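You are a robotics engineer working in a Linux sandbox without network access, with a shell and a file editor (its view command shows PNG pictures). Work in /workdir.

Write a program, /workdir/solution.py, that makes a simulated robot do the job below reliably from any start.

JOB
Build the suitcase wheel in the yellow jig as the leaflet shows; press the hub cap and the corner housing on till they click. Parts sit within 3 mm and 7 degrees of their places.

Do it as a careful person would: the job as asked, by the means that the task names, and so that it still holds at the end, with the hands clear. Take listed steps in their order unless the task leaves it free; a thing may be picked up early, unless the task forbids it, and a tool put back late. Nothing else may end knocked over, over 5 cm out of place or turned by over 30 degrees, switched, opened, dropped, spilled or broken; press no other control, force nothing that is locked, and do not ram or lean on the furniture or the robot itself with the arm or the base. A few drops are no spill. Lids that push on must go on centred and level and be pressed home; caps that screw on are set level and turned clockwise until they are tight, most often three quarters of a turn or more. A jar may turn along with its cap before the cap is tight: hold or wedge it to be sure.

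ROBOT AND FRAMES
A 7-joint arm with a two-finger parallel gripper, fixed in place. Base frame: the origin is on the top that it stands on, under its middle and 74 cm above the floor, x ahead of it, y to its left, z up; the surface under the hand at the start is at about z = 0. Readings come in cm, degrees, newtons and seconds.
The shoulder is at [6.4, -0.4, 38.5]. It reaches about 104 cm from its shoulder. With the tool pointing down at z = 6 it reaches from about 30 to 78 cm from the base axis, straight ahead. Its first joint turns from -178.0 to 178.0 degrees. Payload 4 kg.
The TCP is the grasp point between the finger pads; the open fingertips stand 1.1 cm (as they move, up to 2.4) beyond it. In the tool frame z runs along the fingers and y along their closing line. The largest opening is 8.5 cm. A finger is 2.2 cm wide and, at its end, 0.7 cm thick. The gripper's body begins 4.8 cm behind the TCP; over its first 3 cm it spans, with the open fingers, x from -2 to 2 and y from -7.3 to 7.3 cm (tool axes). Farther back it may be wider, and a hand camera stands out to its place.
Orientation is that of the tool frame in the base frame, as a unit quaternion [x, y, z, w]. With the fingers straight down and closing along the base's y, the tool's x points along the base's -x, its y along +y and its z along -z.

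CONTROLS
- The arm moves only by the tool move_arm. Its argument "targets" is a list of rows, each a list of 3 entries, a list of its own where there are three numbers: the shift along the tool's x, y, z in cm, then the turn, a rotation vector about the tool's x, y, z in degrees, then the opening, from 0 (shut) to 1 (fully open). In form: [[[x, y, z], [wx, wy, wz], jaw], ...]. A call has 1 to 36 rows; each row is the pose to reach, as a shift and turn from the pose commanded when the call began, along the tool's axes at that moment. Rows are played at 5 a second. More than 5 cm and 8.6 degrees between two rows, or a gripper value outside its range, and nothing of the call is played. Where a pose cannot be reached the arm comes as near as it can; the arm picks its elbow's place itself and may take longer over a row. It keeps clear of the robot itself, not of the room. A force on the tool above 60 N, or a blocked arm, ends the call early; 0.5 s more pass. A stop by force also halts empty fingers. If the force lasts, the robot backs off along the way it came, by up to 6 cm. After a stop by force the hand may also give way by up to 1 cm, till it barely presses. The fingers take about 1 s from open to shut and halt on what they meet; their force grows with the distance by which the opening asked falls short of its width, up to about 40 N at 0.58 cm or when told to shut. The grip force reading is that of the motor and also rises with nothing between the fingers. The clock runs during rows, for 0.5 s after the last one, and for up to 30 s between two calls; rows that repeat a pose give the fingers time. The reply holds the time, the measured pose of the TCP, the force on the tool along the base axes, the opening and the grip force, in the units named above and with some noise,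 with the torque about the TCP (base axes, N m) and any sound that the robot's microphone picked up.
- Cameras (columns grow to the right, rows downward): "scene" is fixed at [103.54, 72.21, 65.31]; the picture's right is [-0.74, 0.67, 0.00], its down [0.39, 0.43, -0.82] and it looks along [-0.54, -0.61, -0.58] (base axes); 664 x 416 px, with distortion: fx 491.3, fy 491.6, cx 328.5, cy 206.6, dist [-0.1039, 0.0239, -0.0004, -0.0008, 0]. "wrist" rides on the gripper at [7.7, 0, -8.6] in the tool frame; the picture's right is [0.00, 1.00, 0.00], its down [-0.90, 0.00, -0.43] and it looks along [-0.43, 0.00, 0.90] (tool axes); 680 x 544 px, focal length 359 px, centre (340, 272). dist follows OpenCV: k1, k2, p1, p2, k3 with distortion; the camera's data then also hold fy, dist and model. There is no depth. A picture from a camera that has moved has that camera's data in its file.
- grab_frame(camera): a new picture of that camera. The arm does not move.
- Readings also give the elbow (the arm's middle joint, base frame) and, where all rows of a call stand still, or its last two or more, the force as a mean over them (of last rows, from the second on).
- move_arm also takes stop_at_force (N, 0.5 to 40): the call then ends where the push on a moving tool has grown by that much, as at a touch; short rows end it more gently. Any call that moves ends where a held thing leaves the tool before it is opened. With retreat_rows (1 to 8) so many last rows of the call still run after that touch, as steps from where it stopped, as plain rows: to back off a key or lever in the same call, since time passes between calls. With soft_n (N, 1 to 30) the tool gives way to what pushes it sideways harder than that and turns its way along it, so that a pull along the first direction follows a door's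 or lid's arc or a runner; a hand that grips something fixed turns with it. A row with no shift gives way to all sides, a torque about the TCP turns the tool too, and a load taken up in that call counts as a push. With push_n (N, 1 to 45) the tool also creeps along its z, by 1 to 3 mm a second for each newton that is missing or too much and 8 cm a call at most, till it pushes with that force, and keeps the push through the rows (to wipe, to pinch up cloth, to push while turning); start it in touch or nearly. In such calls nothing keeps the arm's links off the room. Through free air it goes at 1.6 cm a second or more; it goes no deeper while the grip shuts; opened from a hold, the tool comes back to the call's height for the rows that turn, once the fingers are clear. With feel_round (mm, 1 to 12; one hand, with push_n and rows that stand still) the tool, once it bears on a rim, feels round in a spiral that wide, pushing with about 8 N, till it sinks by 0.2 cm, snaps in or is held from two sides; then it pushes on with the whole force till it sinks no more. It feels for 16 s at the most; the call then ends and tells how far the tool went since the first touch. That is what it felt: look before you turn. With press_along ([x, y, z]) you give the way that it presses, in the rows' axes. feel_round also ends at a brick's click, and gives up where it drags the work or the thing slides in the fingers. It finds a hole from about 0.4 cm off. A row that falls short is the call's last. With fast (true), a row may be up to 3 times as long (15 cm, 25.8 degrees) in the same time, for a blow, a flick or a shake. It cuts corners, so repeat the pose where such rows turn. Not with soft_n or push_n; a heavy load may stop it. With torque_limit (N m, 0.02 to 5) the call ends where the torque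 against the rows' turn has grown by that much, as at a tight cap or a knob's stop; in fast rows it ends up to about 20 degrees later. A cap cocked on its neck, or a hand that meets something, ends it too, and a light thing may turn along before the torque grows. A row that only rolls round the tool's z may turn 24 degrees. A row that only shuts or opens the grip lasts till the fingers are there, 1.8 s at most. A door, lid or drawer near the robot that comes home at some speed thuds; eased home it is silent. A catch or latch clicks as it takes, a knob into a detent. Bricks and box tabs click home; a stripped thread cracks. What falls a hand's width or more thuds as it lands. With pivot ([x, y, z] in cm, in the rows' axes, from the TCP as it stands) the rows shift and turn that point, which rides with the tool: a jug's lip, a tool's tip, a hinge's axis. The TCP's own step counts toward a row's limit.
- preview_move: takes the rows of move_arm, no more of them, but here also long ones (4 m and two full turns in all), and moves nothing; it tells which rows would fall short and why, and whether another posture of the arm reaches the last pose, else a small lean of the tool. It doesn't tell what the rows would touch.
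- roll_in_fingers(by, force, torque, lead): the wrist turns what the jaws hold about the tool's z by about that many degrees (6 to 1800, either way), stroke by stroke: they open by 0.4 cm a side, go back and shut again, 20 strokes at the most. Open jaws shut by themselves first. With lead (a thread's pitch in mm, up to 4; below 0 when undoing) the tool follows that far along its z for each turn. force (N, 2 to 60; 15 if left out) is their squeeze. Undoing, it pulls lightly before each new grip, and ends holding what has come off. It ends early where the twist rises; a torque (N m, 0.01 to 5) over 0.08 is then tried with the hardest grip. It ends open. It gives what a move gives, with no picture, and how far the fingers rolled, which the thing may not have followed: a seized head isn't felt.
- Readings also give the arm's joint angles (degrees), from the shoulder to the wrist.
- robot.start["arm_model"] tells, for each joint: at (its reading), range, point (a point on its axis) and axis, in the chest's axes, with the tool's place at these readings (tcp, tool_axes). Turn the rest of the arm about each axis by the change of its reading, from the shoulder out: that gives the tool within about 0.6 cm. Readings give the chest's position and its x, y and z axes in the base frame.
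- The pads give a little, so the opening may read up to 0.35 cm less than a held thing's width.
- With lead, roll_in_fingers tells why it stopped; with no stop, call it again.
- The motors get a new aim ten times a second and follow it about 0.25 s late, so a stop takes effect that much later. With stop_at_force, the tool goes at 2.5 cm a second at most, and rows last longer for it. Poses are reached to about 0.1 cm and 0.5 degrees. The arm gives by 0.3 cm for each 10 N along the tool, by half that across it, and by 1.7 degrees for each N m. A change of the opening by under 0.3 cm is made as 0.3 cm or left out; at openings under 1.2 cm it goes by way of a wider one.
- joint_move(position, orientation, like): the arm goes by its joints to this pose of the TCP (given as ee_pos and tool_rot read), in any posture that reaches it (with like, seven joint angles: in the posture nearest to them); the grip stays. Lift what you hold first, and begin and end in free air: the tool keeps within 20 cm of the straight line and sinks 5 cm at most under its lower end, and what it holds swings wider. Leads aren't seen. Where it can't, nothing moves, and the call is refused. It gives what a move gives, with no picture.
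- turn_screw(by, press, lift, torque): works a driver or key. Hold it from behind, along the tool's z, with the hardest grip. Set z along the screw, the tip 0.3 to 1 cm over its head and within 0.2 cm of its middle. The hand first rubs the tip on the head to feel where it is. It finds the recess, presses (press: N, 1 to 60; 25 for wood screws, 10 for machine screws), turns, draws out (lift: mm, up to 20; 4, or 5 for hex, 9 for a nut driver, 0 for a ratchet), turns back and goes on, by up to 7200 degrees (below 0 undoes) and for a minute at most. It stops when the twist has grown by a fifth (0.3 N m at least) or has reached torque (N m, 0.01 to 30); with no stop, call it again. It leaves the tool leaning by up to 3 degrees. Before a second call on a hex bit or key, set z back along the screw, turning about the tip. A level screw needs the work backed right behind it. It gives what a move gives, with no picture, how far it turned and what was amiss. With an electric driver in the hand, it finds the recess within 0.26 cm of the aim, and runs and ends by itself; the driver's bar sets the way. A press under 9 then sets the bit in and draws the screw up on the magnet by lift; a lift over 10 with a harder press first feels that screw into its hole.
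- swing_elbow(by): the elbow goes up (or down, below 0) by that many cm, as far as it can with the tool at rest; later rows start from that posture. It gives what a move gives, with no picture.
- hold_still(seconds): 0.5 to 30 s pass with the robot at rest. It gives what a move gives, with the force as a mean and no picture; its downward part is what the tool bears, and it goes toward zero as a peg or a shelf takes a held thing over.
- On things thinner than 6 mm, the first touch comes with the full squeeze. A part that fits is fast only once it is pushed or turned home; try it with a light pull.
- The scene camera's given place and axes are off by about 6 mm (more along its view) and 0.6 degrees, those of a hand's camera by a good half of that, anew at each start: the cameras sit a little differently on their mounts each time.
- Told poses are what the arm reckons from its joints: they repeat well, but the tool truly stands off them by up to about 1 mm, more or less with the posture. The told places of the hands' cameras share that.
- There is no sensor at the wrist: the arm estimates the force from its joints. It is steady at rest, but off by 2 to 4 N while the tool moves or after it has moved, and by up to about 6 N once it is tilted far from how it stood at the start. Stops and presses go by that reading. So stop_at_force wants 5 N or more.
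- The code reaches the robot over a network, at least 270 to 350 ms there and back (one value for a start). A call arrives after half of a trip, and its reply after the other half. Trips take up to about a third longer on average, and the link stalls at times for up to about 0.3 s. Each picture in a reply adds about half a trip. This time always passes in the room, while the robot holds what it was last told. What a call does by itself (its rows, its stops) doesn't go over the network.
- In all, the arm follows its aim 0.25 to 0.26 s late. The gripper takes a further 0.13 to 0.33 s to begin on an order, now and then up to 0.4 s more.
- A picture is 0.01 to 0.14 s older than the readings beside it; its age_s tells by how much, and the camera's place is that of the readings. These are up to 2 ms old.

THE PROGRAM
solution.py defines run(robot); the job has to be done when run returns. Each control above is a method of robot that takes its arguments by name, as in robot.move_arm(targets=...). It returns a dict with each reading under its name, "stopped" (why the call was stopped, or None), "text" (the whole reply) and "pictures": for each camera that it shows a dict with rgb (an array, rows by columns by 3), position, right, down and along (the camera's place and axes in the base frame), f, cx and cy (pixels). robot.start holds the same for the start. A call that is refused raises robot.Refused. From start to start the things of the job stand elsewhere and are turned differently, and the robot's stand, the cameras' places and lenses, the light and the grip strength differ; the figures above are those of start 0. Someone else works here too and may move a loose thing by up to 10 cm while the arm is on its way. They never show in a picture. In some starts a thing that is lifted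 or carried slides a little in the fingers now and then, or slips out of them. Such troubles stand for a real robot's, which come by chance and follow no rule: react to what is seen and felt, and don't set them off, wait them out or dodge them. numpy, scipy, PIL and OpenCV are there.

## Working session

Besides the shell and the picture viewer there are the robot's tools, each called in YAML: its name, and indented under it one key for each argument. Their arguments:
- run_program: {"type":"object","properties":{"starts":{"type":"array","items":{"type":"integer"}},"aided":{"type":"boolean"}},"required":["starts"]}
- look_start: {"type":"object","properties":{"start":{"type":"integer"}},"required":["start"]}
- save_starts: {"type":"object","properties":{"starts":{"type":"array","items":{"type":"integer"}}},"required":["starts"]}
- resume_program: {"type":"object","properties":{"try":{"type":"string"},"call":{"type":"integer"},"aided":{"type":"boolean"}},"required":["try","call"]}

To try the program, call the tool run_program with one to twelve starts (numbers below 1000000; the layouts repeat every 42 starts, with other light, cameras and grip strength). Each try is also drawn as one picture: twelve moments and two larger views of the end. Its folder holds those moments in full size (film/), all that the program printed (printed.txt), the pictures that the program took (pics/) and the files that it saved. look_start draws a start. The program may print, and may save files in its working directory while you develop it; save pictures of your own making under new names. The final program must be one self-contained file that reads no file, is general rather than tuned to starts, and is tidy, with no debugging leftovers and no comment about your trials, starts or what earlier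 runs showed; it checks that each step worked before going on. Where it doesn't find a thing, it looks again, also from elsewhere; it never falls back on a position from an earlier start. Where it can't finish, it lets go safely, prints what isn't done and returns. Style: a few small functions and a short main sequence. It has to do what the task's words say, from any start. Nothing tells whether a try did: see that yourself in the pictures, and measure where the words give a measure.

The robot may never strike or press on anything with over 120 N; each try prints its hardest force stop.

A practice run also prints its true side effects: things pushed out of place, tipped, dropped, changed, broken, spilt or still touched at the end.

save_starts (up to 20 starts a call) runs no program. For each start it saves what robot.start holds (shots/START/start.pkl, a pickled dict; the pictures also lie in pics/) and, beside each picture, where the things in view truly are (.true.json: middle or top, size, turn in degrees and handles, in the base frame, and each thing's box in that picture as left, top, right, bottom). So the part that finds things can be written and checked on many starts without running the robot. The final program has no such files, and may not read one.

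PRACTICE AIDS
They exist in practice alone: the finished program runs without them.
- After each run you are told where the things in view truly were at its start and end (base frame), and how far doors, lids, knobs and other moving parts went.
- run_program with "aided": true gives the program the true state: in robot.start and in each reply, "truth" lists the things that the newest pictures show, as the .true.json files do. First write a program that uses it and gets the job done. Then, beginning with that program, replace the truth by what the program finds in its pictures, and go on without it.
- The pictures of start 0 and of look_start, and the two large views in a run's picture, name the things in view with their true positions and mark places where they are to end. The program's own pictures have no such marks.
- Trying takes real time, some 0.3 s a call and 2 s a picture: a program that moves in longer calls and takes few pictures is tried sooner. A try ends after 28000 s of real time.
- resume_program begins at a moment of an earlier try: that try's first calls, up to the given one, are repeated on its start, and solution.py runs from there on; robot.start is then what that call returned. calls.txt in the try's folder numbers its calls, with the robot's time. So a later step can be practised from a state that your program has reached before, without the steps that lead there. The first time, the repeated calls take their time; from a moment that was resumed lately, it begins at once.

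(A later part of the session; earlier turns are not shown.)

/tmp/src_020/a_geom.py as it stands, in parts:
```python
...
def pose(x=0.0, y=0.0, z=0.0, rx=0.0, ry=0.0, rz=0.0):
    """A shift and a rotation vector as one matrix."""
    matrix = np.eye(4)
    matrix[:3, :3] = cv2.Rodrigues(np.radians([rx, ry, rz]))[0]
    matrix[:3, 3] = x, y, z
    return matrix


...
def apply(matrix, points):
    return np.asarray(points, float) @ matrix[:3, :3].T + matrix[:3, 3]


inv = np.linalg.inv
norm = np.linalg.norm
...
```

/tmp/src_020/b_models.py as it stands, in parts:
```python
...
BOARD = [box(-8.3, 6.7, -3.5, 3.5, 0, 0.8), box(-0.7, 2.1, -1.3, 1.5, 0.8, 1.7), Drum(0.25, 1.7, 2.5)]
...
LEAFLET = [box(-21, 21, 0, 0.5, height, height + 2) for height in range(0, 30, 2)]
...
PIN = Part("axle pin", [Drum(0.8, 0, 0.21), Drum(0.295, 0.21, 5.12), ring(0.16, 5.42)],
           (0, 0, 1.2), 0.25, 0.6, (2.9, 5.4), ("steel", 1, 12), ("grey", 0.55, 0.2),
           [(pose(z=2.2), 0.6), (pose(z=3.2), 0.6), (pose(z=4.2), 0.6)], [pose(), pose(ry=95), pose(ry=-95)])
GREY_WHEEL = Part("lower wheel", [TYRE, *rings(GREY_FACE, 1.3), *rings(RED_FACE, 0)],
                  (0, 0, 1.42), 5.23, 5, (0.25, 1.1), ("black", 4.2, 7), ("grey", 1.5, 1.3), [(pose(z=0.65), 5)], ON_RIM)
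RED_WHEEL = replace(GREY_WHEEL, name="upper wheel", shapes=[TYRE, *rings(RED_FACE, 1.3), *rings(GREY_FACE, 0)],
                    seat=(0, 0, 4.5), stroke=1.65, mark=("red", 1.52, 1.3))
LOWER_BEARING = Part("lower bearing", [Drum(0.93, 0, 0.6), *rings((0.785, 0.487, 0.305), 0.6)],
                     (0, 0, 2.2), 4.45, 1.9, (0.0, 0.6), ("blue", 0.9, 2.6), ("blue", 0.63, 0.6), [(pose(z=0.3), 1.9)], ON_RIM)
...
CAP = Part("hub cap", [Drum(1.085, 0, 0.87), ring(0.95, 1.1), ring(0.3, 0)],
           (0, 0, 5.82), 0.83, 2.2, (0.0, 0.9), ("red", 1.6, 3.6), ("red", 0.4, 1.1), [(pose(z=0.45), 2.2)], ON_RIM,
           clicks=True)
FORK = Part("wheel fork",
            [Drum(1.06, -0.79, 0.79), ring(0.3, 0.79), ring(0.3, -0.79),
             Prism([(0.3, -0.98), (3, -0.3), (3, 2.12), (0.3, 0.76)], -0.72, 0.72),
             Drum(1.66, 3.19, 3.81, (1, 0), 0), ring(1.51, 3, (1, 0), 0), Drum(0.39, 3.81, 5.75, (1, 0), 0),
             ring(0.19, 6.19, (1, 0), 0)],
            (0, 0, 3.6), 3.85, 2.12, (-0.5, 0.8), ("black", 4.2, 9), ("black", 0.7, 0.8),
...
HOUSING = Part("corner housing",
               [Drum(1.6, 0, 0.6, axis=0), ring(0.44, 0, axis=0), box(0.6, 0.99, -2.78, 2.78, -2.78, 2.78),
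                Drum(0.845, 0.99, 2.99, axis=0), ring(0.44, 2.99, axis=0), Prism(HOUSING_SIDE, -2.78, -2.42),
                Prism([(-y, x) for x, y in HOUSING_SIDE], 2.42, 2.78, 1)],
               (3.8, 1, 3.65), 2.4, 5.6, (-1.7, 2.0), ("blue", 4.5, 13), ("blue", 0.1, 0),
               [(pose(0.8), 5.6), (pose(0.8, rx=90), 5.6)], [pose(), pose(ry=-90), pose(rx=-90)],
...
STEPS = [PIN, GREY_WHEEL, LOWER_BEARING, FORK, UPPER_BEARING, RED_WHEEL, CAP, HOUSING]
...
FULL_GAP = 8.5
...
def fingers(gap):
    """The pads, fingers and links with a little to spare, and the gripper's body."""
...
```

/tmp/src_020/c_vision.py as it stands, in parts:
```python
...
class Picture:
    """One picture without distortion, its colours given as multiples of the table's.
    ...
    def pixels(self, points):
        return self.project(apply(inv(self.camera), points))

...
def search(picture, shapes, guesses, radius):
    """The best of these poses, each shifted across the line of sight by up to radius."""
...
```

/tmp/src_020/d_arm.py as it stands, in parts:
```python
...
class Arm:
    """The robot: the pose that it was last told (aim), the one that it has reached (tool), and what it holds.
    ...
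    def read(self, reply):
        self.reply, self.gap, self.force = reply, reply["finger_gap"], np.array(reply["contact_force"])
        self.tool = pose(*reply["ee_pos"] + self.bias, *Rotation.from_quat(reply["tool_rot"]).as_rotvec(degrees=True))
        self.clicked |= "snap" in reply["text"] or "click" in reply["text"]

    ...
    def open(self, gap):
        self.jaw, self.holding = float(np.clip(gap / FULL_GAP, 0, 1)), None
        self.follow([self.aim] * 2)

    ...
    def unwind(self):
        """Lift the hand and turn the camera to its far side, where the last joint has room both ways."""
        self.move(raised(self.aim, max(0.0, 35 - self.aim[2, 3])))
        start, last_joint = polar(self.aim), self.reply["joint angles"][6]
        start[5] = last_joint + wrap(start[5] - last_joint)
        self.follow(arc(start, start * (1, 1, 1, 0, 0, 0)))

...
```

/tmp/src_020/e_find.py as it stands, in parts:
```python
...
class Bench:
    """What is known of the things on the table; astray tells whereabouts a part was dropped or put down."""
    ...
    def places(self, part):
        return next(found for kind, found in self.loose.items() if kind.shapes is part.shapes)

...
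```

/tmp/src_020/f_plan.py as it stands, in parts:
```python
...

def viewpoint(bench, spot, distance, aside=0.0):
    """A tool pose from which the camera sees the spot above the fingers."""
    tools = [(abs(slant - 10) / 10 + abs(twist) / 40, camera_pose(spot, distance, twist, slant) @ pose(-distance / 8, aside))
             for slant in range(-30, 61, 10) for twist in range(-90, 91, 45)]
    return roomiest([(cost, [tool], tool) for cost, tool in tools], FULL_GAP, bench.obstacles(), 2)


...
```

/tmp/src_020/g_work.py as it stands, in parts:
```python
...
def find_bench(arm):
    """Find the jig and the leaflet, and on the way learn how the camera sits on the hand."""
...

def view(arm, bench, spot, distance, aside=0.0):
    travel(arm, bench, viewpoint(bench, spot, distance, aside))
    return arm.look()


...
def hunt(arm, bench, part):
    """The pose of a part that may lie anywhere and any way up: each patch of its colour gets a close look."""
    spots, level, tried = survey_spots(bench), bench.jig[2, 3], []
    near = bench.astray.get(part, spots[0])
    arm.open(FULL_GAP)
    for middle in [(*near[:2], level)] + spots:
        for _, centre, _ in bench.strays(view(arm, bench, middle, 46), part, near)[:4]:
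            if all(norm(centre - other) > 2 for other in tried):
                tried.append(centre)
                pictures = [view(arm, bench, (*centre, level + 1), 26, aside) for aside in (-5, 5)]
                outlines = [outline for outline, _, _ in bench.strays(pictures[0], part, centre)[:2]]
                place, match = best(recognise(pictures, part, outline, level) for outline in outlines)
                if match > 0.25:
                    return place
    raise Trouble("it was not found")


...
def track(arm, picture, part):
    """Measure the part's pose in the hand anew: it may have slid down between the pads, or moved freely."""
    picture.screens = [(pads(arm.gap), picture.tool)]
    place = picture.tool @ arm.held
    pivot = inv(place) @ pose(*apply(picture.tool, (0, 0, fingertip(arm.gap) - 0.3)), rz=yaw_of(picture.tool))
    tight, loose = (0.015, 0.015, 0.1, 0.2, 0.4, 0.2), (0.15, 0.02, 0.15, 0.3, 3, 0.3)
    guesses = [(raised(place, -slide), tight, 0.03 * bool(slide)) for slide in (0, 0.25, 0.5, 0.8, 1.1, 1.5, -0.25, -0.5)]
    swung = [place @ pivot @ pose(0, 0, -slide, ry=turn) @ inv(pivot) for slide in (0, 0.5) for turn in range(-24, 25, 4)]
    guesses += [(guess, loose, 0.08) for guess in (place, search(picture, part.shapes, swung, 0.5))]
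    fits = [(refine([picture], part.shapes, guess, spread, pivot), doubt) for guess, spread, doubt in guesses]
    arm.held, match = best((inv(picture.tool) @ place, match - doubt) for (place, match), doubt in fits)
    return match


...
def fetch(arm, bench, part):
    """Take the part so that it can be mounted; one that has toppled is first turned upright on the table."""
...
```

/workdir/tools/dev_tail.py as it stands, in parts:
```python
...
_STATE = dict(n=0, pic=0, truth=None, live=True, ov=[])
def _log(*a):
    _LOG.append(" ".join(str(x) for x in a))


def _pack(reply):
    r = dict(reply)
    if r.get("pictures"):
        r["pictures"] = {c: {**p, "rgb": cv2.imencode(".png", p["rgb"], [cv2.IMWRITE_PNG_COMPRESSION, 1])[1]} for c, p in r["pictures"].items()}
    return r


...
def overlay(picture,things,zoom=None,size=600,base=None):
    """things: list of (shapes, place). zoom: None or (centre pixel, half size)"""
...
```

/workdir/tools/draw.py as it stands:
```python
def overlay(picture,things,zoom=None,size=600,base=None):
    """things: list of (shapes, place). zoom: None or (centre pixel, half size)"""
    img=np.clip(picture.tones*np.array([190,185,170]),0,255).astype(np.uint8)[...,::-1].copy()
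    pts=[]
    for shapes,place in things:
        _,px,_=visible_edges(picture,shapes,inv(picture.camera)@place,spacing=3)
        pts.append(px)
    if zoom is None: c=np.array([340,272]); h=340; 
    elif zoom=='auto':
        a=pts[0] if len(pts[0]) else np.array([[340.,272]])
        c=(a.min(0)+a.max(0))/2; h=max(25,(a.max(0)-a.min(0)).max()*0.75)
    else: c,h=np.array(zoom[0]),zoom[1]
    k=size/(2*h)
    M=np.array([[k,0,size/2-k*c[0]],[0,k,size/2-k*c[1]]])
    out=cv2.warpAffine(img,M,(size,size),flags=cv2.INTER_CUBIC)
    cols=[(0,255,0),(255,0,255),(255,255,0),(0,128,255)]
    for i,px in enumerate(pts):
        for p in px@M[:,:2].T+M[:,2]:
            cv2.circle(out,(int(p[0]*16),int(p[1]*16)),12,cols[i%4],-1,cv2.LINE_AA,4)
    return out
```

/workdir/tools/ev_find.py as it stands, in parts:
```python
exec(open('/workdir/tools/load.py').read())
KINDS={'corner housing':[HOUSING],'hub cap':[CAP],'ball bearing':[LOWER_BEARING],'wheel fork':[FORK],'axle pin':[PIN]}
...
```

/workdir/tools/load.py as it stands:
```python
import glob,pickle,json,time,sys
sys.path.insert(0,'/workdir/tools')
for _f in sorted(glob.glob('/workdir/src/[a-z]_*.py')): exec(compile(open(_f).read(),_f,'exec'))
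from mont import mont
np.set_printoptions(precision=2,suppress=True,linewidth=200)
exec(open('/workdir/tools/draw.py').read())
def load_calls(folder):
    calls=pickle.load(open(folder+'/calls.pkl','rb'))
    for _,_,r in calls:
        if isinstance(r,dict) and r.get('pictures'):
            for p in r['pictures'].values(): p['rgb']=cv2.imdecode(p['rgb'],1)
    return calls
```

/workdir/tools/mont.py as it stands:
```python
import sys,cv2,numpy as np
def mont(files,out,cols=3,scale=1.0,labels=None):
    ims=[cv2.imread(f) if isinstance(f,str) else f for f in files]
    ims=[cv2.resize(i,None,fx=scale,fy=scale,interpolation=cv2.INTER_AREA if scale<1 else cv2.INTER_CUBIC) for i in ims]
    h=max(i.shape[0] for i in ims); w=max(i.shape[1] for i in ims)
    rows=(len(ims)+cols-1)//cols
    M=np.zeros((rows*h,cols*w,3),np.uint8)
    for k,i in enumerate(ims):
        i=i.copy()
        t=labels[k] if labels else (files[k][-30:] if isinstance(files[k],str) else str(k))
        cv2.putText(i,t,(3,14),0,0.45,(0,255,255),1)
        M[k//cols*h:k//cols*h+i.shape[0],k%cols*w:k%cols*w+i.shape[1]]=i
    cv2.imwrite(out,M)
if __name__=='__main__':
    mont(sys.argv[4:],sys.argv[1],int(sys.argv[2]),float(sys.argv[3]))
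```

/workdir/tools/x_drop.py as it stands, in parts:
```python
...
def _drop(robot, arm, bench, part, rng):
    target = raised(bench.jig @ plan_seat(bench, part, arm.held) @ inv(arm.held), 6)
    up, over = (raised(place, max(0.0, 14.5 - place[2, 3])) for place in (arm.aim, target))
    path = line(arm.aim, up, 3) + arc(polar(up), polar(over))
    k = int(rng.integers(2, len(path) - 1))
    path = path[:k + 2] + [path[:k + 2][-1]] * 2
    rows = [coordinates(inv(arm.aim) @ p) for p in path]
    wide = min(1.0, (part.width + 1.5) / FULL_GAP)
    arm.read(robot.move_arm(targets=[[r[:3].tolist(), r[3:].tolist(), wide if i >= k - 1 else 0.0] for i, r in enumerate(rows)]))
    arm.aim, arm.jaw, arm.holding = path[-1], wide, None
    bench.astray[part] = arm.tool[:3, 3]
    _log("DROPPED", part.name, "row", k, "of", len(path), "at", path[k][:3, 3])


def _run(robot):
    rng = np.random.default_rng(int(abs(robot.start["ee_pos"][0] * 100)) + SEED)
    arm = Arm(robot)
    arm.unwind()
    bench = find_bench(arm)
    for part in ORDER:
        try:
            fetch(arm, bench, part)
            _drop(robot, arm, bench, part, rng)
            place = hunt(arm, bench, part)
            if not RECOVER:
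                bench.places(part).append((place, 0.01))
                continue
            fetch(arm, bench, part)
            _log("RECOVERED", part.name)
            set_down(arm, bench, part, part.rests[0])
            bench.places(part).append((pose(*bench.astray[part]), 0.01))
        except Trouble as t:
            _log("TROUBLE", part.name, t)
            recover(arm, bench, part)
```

```bash
cd /workdir; python - <<'E'
import re
p='src/g_work.py'; s=open(p).read()
s=s.replace('''def view(arm, bench, spot, distance, aside=0.0):''','''def view(arm, bench, spot, distance, aside=(0, 0)):''')
s=s.replace('''for aside in (-5, 5)]''','''for aside in ((0, -5), (0, 5), (-7, 0))]''')
s=s.replace('''    swung = [place @ pivot @ pose(0, 0, -slide, ry=turn) @ inv(pivot) for slide in (0, 0.5) for turn in range(-24, 25, 4)]
    guesses += [(guess, loose, 0.08) for guess in (place, search(picture, part.shapes, swung, 0.5))]
''','''    guesses += [(place, loose, 0.08)]
''')
open(p,'w').write(s)
p='src/f_plan.py'; s=open(p).read()
s=s.replace('def viewpoint(bench, spot, distance, aside=0.0):','def viewpoint(bench, spot, distance, aside=(0, 0)):')
s=s.replace('@ pose(-distance / 8, aside))','@ pose(-distance / 8) @ pose(*aside))')
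open(p,'w').write(s)
s=open('tools/x_drop.py').read()
s=s[:s.index('def _run')]+'''def _keep(p):
    return _pack({"pictures": {"w": p.data}})["pictures"]["w"], p.table, p.tool, p.camera


def _run(robot):
    rng = np.random.default_rng(int(abs(robot.start["ee_pos"][0] * 100)) + SEED)
    arm = Arm(robot)
    arm.unwind()
    bench = find_bench(arm)
    data = []
    for part in [PIN, (HOUSING, LOWER_BEARING, LOWER_BEARING)[rng.integers(3)], (FORK, FORK, GREY_WHEEL, RED_WHEEL)[rng.integers(4)], CAP]:
        try:
            fetch(arm, bench, part)
            _drop(robot, arm, bench, part, rng)
            near, level = bench.astray[part], bench.jig[2, 3]
            arm.open(FULL_GAP)
            over = view(arm, bench, (*near[:2], level), 46)
            known = [place[:2, 3] for place, _ in bench.places(part)] + [place[:2, 3] for place, _ in bench.places(GREY_WHEEL) + bench.places(RED_WHEEL)]
            mine = [t for t in _STATE["truth"] or [] if t["name"].split()[-1] == part.name.split()[-1]
                    and all(norm(np.array(t["centre"][:2]) - k) > 1 for k in known)]
            strays = bench.strays(over, part, near)
            centre = mine[0]["centre"][:2] + rng.normal(0, 0.5, 2) if mine else strays[0][1] if strays else near[:2]
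            close = [view(arm, bench, (*centre, level + 1), 26, aside) for aside in ((0, -5), (0, 5), (-7, 0))]
            last = [t for t in _STATE["truth"] or [] if t["name"].split()[-1] == part.name.split()[-1] and norm(np.array(t["centre"][:2]) - centre) < 2.5]
            data.append(dict(part=part.name, near=near, centre=centre, truth=(last + mine + [None])[0], pictures=[_keep(p) for p in [over] + close], gap=arm.gap,
                             jig=bench.jig, leaflet=bench.leaflet, board=[b[1] for b in bench.board], loose={k.name: list(v) for k, v in bench.loose.items()}))
            _pickle.dump(data, open("drops.pkl", "wb"))
        except Trouble as t:
            _log("TROUBLE", part.name, t)
            arm.open(FULL_GAP)
SEED = 2
'''
s=s.replace("k = int(rng.integers(2, len(path) - 1))","path = path + [path[-1]]\n    k = int(rng.integers(3, len(path)))")
open('tools/x_data.py','w').write(s)
E
./build.sh dev tools/x_data.py
```

```text
(no output)
```

run_program:
  starts: [0,3,4,5,6,8,9,11,12,13,14,15]
  aided: true

```text
start 0: the program ran to its end; ended at 161 s after 87 calls; force stops 0; side effects: none; picture: runs/021_start0/film.png
truly, at the start (base frame, cm): axle pin middle [86.2, 12.2, 2.7], turned 20.0 degrees; spinner wheel middle [72.5, 29.5, 0.7], turned -55.0 degrees; ball bearing middle [40.5, 19.5, 0.3], turned 111.0 degrees; wheel fork middle [67.0, 3.3, 2.5], turned 24.0 degrees; ball bearing middle [28.4, 13.9, 0.3], turned -10.0 degrees; spinner wheel middle [38.6, 27.7, 0.7], turned 178.0 degrees; hub cap middle [29.8, -2.4, 0.6], turned 161.0 degrees; corner housing middle [42.4, 12.2, 2.8], turned -163.0 degrees
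truly, at the end (base frame, cm):

start 3: the program ran to its end; ended at 161 s after 84 calls; force stops 0; side effects: sp cap on the floor; picture: runs/021_start3/film.png
truly, at the start (base frame, cm): axle pin middle [55.9, 12.4, 2.7], turned -30.0 degrees; spinner wheel middle [77.4, 27.0, 0.7], turned -159.0 degrees; ball bearing middle [44.8, 32.4, 0.3], turned 63.0 degrees; wheel fork middle [69.5, 16.0, 2.5], turned 11.0 degrees; ball bearing middle [22.4, 27.5, 0.3], turned 118.0 degrees; spinner wheel middle [25.1, 21.0, 0.7], turned 167.0 degrees; hub cap middle [28.5, 30.5, 0.6], turned -48.0 degrees; corner housing middle [32.5, 12.4, 2.8], turned -132.0 degrees
truly, at the end (base frame, cm): axle pin middle [48.6, 21.1, 2.2], turned -108.0 degrees; spinner wheel middle [77.4, 27.0, 0.7], turned -159.0 degrees; ball bearing middle [50.7, 26.4, 1.1], turned -14.0 degrees; wheel fork middle [65.9, 27.5, 1.6], turned 161.0 degrees; ball bearing middle [22.4, 27.5, 0.3], turned 118.0 degrees; spinner wheel middle [25.1, 21.0, 0.7], turned 167.0 degrees; corner housing middle [32.5, 12.4, 2.8], turned -132.0 degrees; wheel leaflet middle [39.5, -5.6, 13.3], turned -171.0 degrees; fork board middle [72.7, 16.5, 1.3], turned 175.0 degrees

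start 4: the program ran to its end; ended at 142 s after 75 calls; force stops 0; side effects: none; picture: runs/021_start4/film.png
truly, at the start (base frame, cm): axle pin middle [52.8, 39.7, 2.7], turned -25.0 degrees; spinner wheel middle [39.7, 39.1, 0.7], turned 4.0 degrees; ball bearing middle [61.3, 57.0, 0.3], turned -18.0 degrees; wheel fork middle [73.9, 35.3, 2.5], turned 55.0 degrees; ball bearing middle [33.5, 28.3, 0.3], turned 37.0 degrees; spinner wheel middle [37.3, 6.3, 0.7], turned -151.0 degrees; hub cap middle [65.0, 22.0, 0.6], turned 38.0 degrees; corner housing middle [53.6, 10.2, 2.8], turned -76.0 degrees
truly, at the end (base frame, cm): axle pin middle [53.8, 29.1, 2.2], turned -25.0 degrees; spinner wheel middle [39.7, 39.1, 0.7], turned 4.0 degrees; ball bearing middle [61.3, 57.0, 0.3], turned -18.0 degrees; wheel fork middle [83.3, 29.8, 1.6], turned -11.0 degrees; ball bearing middle [52.8, 30.4, 1.7], turned 14.0 degrees; spinner wheel middle [37.3, 6.3, 0.7], turned -151.0 degrees; hub cap middle [71.5, 16.7, 0.6], turned 33.0 degrees; corner housing middle [53.6, 10.2, 2.8], turned -76.0 degrees; fork board middle [75.8, 37.9, 1.3], turned -142.0 degrees; wheel leaflet middle [73.8, 1.9, 13.3], turned -141.0 degrees

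start 5: the program ran to its end; ended at 143 s after 71 calls; force stops 0; side effects: none; picture: runs/021_start5/film.png
truly, at the start (base frame, cm): axle pin middle [55.7, 19.4, 2.7], turned -58.0 degrees; spinner wheel middle [73.1, 19.6, 0.7], turned 105.0 degrees; ball bearing middle [59.6, 29.9, 0.3], turned 108.0 degrees; wheel fork middle [70.9, -1.9, 2.5], turned 19.0 degrees; ball bearing middle [61.3, -0.4, 0.3], turned 97.0 degrees; spinner wheel middle [34.0, 17.7, 0.7], turned -169.0 degrees; hub cap middle [55.7, 4.1, 0.6], turned -178.0 degrees; corner housing middle [46.0, 0.5, 2.8], turned -113.0 degrees; wheel leaflet middle [59.1, -20.7, 13.3], turned -175.0 degrees
truly, at the end (base frame, cm): axle pin middle [68.6, 25.3, 0.6], turned 121.0 degrees; spinner wheel middle [73.1, 19.6, 0.7], turned 105.0 degrees; ball bearing middle [64.3, 32.5, 0.3], turned 109.0 degrees; wheel fork middle [59.3, 10.3, 3.3], turned 91.0 degrees; ball bearing middle [61.3, -0.4, 0.3], turned 97.0 degrees; spinner wheel middle [34.0, 17.7, 0.7], turned -169.0 degrees; hub cap middle [57.4, 3.3, 0.6], turned 165.0 degrees; corner housing middle [46.0, 0.5, 2.8], turned -113.0 degrees; wheel leaflet middle [59.1, -20.7, 13.3], turned -175.0 degrees; fork board middle [74.0, -1.0, 1.3], turned -178.0 degrees

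start 6: the program ran to its end; ended at 155 s after 86 calls; force stops 0; side effects: none; picture: runs/021_start6/film.png
truly, at the start (base frame, cm): axle pin middle [67.7, 50.9, 2.7], turned 13.0 degrees; spinner wheel middle [58.6, 61.0, 0.7], turned -62.0 degrees; ball bearing middle [41.0, 51.4, 0.3], turned 71.0 degrees; wheel fork middle [52.2, 43.3, 2.5], turned 65.0 degrees; ball bearing middle [37.3, 31.5, 0.3], turned -83.0 degrees; spinner wheel middle [9.4, 31.3, 0.7], turned -129.0 degrees; hub cap middle [22.7, 58.1, 0.6], turned 76.0 degrees; corner housing middle [26.3, 23.9, 2.8], turned -97.0 degrees; wheel leaflet middle [57.2, 21.8, 13.3], turned -128.0 degrees; fork board middle [53.7, 46.2, 1.3], turned -132.0 degrees
truly, at the end (base frame, cm): axle pin middle [71.6, 53.5, 0.6], turned 137.0 degrees; spinner wheel middle [58.6, 61.0, 0.7], turned -62.0 degrees; ball bearing middle [41.0, 51.4, 0.3], turned 71.0 degrees; wheel fork middle [46.1, 51.7, 1.6], turned -166.0 degrees; ball bearing middle [37.4, 31.4, 0.3], turned -82.0 degrees; spinner wheel middle [9.4, 31.3, 0.7], turned -129.0 degrees; hub cap middle [24.4, 49.2, 0.6], turned 76.0 degrees; corner housing middle [34.0, 33.6, 2.5], turned 66.0 degrees; fork board middle [53.7, 46.2, 1.3], turned -132.0 degrees; wheel leaflet middle [57.2, 21.8, 13.3], turned -128.0 degrees

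start 8: the program ran to its end; ended at 150 s after 78 calls; force stops 0; side effects: none; picture: runs/021_start8/film.png
truly, at the start (base frame, cm): axle pin middle [60.4, 5.3, 2.7], turned -156.0 degrees; spinner wheel middle [67.1, 6.3, 0.7], turned 96.0 degrees; ball bearing middle [51.2, 6.0, 0.3], turned 116.0 degrees; wheel fork middle [77.0, 9.4, 2.5], turned 30.0 degrees; ball bearing middle [30.1, 16.3, 0.3], turned -71.0 degrees; spinner wheel middle [36.6, 20.5, 0.7], turned 176.0 degrees; hub cap middle [54.6, 29.7, 0.6], turned -74.0 degrees; corner housing middle [36.2, 7.2, 2.8], turned -128.0 degrees; wheel leaflet middle [52.4, -12.2, 13.3], turned 172.0 degrees; fork board middle [79.8, 10.9, 1.3], turned -167.0 degrees
truly, at the end (base frame, cm): axle pin middle [60.5, 1.1, 0.6], turned 176.0 degrees; spinner wheel middle [67.1, 6.3, 0.7], turned 96.0 degrees; ball bearing middle [50.6, 10.4, 0.3], turned 114.0 degrees; wheel fork middle [73.4, 26.7, 1.6], turned -117.0 degrees; ball bearing middle [30.1, 16.3, 0.3], turned -71.0 degrees; spinner wheel middle [36.6, 20.5, 0.7], turned 176.0 degrees; hub cap middle [55.8, 29.7, 0.6], turned -65.0 degrees; corner housing middle [36.2, 7.2, 2.8], turned -128.0 degrees; fork board middle [79.9, 10.8, 1.3], turned -167.0 degrees; wheel leaflet middle [51.7, -18.8, 13.3], turned 176.0 degrees

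start 9: the program ran to its end; ended at 173 s after 86 calls; force stops 0; side effects: none; picture: runs/021_start9/film.png
truly, at the start (base frame, cm): axle pin middle [56.6, -5.6, 2.7], turned -23.0 degrees; spinner wheel middle [41.6, 26.6, 0.7], turned 149.0 degrees; ball bearing middle [48.0, -4.7, 0.3], turned -145.0 degrees; wheel fork middle [69.9, 2.2, 2.5], turned 35.0 degrees; ball bearing middle [40.0, -6.8, 0.3], turned 176.0 degrees; spinner wheel middle [28.8, 22.5, 0.7], turned 167.0 degrees; hub cap middle [40.8, -1.8, 0.6], turned -58.0 degrees; corner housing middle [22.4, 2.0, 2.8], turned -116.0 degrees
truly, at the end (base frame, cm): axle pin middle [56.4, 8.2, 1.1], turned -14.0 degrees; spinner wheel middle [41.6, 26.6, 0.7], turned 149.0 degrees; ball bearing middle [48.0, -4.7, 0.3], turned -145.0 degrees; wheel fork middle [55.6, 20.3, 1.6], turned 43.0 degrees; ball bearing middle [40.0, -6.8, 0.3], turned 176.0 degrees; spinner wheel middle [28.8, 22.5, 0.7], turned 167.0 degrees; hub cap middle [50.9, 11.8, 2.2], turned 139.0 degrees; corner housing middle [34.1, 0.4, 2.4], turned -61.0 degrees; wheel leaflet middle [38.9, -21.1, 13.3], turned 178.0 degrees; fork board middle [72.7, 3.9, 1.3], turned -162.0 degrees

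start 11: the program ran to its end; ended at 168 s after 85 calls; force stops 0; side effects: none; picture: runs/021_start11/film.png
truly, at the start (base frame, cm): axle pin middle [23.5, 36.3, 2.7], turned 100.0 degrees; spinner wheel middle [36.2, 9.0, 0.7], turned 95.0 degrees; ball bearing middle [51.3, 27.6, 0.3], turned 12.0 degrees; wheel fork middle [18.4, 25.5, 2.5], turned 168.0 degrees; ball bearing middle [67.2, 33.7, 0.3], turned 108.0 degrees; spinner wheel middle [60.6, 13.8, 0.7], turned 34.0 degrees; hub cap middle [53.3, 38.6, 0.6], turned -5.0 degrees; corner housing middle [60.2, 32.9, 2.8], turned 46.0 degrees; wheel leaflet middle [41.0, 52.5, 13.3], turned 0.0 degrees; fork board middle [15.2, 26.4, 1.3], turned -29.0 degrees
truly, at the end (base frame, cm): axle pin middle [29.9, 29.7, 1.0], turned 31.0 degrees; spinner wheel middle [36.2, 9.0, 0.7], turned 95.0 degrees; ball bearing middle [35.7, 23.5, 1.7], turned 14.0 degrees; wheel fork middle [34.1, 19.6, 2.5], turned -167.0 degrees; ball bearing middle [67.2, 33.7, 0.3], turned 108.0 degrees; spinner wheel middle [60.6, 13.8, 0.7], turned 34.0 degrees; hub cap middle [27.1, 39.7, 0.6], turned 15.0 degrees; corner housing middle [60.2, 32.9, 2.8], turned 46.0 degrees; fork board middle [15.2, 26.4, 1.3], turned -29.0 degrees; wheel leaflet middle [41.0, 52.5, 13.3], turned 0.0 degrees

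start 12: the program ran to its end; ended at 167 s after 87 calls; force stops 0; side effects: none; picture: runs/021_start12/film.png
truly, at the start (base frame, cm): axle pin middle [69.1, 32.0, 2.7], turned -69.0 degrees; spinner wheel middle [92.0, 21.5, 0.7], turned 103.0 degrees; ball bearing middle [51.6, 33.0, 0.3], turned 137.0 degrees; wheel fork middle [74.0, 11.3, 2.5], turned 6.0 degrees; ball bearing middle [63.7, 7.7, 0.3], turned -39.0 degrees; spinner wheel middle [31.1, 27.1, 0.7], turned 170.0 degrees; hub cap middle [42.9, 29.3, 0.6], turned 140.0 degrees; corner housing middle [43.4, 9.4, 2.8], turned -125.0 degrees; wheel leaflet middle [70.5, -6.7, 13.3], turned 176.0 degrees
truly, at the end (base frame, cm): axle pin middle [72.4, 34.5, 0.6], turned -41.0 degrees; spinner wheel middle [92.0, 21.5, 0.7], turned 103.0 degrees; ball bearing middle [51.6, 33.0, 0.3], turned 137.0 degrees; wheel fork middle [59.6, 21.9, 3.0], turned -156.0 degrees; ball bearing middle [62.0, 8.4, 0.3], turned -45.0 degrees; spinner wheel middle [31.1, 27.1, 0.7], turned 170.0 degrees; hub cap middle [44.1, 28.2, 0.6], turned 145.0 degrees; corner housing middle [43.4, 9.4, 2.8], turned -125.0 degrees; fork board middle [77.2, 11.4, 1.3], turned 169.0 degrees; wheel leaflet middle [70.5, -6.7, 13.3], turned 176.0 degrees

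start 13: the program ran to its end; ended at 156 s after 86 calls; force stops 0; side effects: none; picture: runs/021_start13/film.png
truly, at the start (base frame, cm): axle pin middle [68.7, 29.9, 2.7], turned 28.0 degrees; spinner wheel middle [89.3, 24.3, 0.7], turned 25.0 degrees; ball bearing middle [56.2, 32.9, 0.3], turned 95.0 degrees; wheel fork middle [69.9, 7.3, 2.5], turned 15.0 degrees; ball bearing middle [57.0, 5.1, 0.3], turned 172.0 degrees; spinner wheel middle [43.8, 30.3, 0.7], turned 167.0 degrees; hub cap middle [42.6, 23.8, 0.6], turned -98.0 degrees; corner housing middle [30.3, 11.5, 2.8], turned -125.0 degrees
truly, at the end (base frame, cm): axle pin middle [55.6, 20.6, 1.8], turned 85.0 degrees; spinner wheel middle [74.2, 24.3, 0.7], turned 11.0 degrees; ball bearing middle [56.2, 32.9, 0.3], turned 95.0 degrees; wheel fork middle [69.9, 7.3, 2.5], turned 15.0 degrees; ball bearing middle [57.0, 5.1, 0.3], turned 172.0 degrees; spinner wheel middle [43.8, 30.3, 0.7], turned 167.0 degrees; hub cap middle [47.9, 19.3, 1.4], turned 154.0 degrees; corner housing middle [46.7, 14.0, 2.5], turned -69.0 degrees; wheel leaflet middle [62.8, -12.4, 13.3], turned 179.0 degrees; fork board middle [73.1, 8.0, 1.3], turned 178.0 degrees

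start 14: the program ran to its end; ended at 143 s after 73 calls; force stops 0; side effects: none; picture: runs/021_start14/film.png
truly, at the start (base frame, cm): axle pin middle [73.9, 21.1, 2.7], turned 100.0 degrees; spinner wheel middle [48.7, 6.2, 0.7], turned -112.0 degrees; ball bearing middle [80.7, 17.3, 0.3], turned -127.0 degrees; wheel fork middle [72.7, 5.3, 2.5], turned 2.0 degrees; ball bearing middle [45.6, 27.7, 0.3], turned 115.0 degrees; spinner wheel middle [30.9, 17.3, 0.7], turned 153.0 degrees; hub cap middle [63.8, 7.1, 0.6], turned -35.0 degrees; corner housing middle [36.2, 8.1, 2.8], turned 177.0 degrees
truly, at the end (base frame, cm): axle pin middle [59.3, 17.1, 1.7], turned -117.0 degrees; spinner wheel middle [48.7, 6.2, 0.7], turned -112.0 degrees; ball bearing middle [63.4, 19.3, 0.3], turned -163.0 degrees; wheel fork middle [55.4, 18.3, 2.9], turned -92.0 degrees; ball bearing middle [45.6, 27.7, 0.3], turned 115.0 degrees; spinner wheel middle [30.9, 17.3, 0.7], turned 153.0 degrees; hub cap middle [66.6, 13.1, 0.6], turned -35.0 degrees; corner housing middle [36.2, 8.1, 2.8], turned 177.0 degrees; fork board middle [75.9, 5.3, 1.3], turned 165.0 degrees; wheel leaflet middle [45.0, -13.6, 13.3], turned 175.0 degrees

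start 15: the program ran to its end; ended at 153 s after 79 calls; force stops 0; side effects: none; picture: runs/021_start15/film.png
truly, at the start (base frame, cm): axle pin middle [53.3, -3.3, 2.7], turned 10.0 degrees; spinner wheel middle [79.0, 19.9, 0.7], turned 38.0 degrees; ball bearing middle [43.8, -2.2, 0.3], turned 103.0 degrees; wheel fork middle [62.3, 0.4, 2.5], turned 43.0 degrees; ball bearing middle [48.2, 2.0, 0.3], turned 100.0 degrees; spinner wheel middle [35.6, 24.8, 0.7], turned -165.0 degrees; hub cap middle [27.2, 31.3, 0.6], turned 77.0 degrees; corner housing middle [27.6, 4.0, 2.8], turned -172.0 degrees; wheel leaflet middle [55.9, -17.0, 13.3], turned -177.0 degrees
truly, at the end (base frame, cm): axle pin middle [58.1, 2.2, 1.1], turned 117.0 degrees; spinner wheel middle [69.1, 26.2, 0.7], turned 10.0 degrees; ball bearing middle [43.8, -2.2, 0.3], turned 103.0 degrees; wheel fork middle [62.3, 0.4, 2.5], turned 44.0 degrees; ball bearing middle [48.2, 2.0, 0.3], turned 100.0 degrees; spinner wheel middle [35.6, 24.8, 0.7], turned -165.0 degrees; hub cap middle [34.8, 28.5, 0.6], turned 59.0 degrees; corner housing middle [34.5, 8.6, 2.8], turned -117.0 degrees; fork board middle [64.8, 2.5, 1.3], turned -154.0 degrees
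```

```bash
cd /workdir
cat > tools/drops.py <<'E'
exec(open('/workdir/tools/load.py').read())
BY={p.name:p for p in STEPS}
def unpack(k,gap):
    d,table,tool,camera=k
    d=dict(d,rgb=cv2.imdecode(d['rgb'],1))
    p=Picture(d,table); p.tool,p.camera=tool,camera; p.screens=[(fingers(gap),tool)]
    return p
def drops(pattern='runs/02[1-2]_start*',kind=None):
    for f in sorted(glob.glob(pattern+'/drops.pkl')):
        for d in pickle.load(open(f,'rb')):
            if kind and kind not in d['part']: continue
            b=Bench(d['jig'],d['leaflet']); b.board=[(BOARD,x) for x in d['board']]
            for k,v in d['loose'].items(): b.loose[BY[k]]=v
            yield f.split('/')[1].replace('_start','.'),BY[d['part']],b,[unpack(k,d['gap']) for k in d['pictures']],d
def label(img,t):
    cv2.putText(img,t,(3,14),0,0.45,(0,0,0),3); cv2.putText(img,t,(3,14),0,0.45,(0,255,255),1); return img
def sheet(tiles,cols,name):
    tiles=tiles+[np.zeros_like(tiles[0])]*(-len(tiles)%cols)
    cv2.imwrite('view/'+name,np.vstack([np.hstack(tiles[i:i+cols]) for i in range(0,len(tiles),cols)]))
E
python - <<'E'
exec(open('tools/drops.py').read())
T=[]
for n,part,b,P,d in drops(kind='pin'):
    t=d['truth']; print(n,t and (t['centre'],t['yaw'],t['tilt']), 'in jig',t and apply(inv(b.jig),t['centre']).round(1))
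    c=t['centre'] if t else [*d['centre'],1]
    for p,h in ((P[0],40),(P[1],70)):
        T.append(label(overlay(p,[],(p.pixels(np.array([c]))[0],h),260),n))
sheet(T,6,'a.jpg')
E
```

```text
021.0 ([82.7, 7.4, 0.6], 32.0, 96) in jig [-21.8   9.5   0.5]
021.11 ([29.9, 29.7, 1.0], 31.0, 105) in jig [-3.8  6.6  1. ]
021.12 ([72.4, 34.5, 0.6], -41.0, 96) in jig [-11.2 -12.6   0.5]
021.13 ([55.6, 20.6, 1.8], 85.0, 106) in jig [5.3 1.5 1.8]
021.14 ([56.0, 16.9, 3.8], 56.0, 0) in jig [-0.2 -0.1  3.8]
021.15 ([58.1, 2.2, 1.1], 117.0, 90) in jig [-2.1 15.   1.3]
021.3 ([52.1, 20.4, 4.1], -54.0, 0) in jig [-1.1  1.6  4. ]
021.4 ([53.8, 29.1, 2.2], -25.0, 90) in jig [ 2.1 -0.4  2.2]
021.5 ([68.6, 25.3, 0.6], 121.0, 96) in jig [ -7.8 -13.4   0.6]
021.6 ([71.6, 53.5, 0.6], 137.0, 96) in jig [-32.5  19.7   0.2]
021.8 ([60.5, 1.1, 0.6], 176.0, 96) in jig [ 0.4 15.8  0.6]
021.9 ([56.4, 8.2, 1.1], -14.0, 90) in jig [-5.5  3.8  1.1]
```

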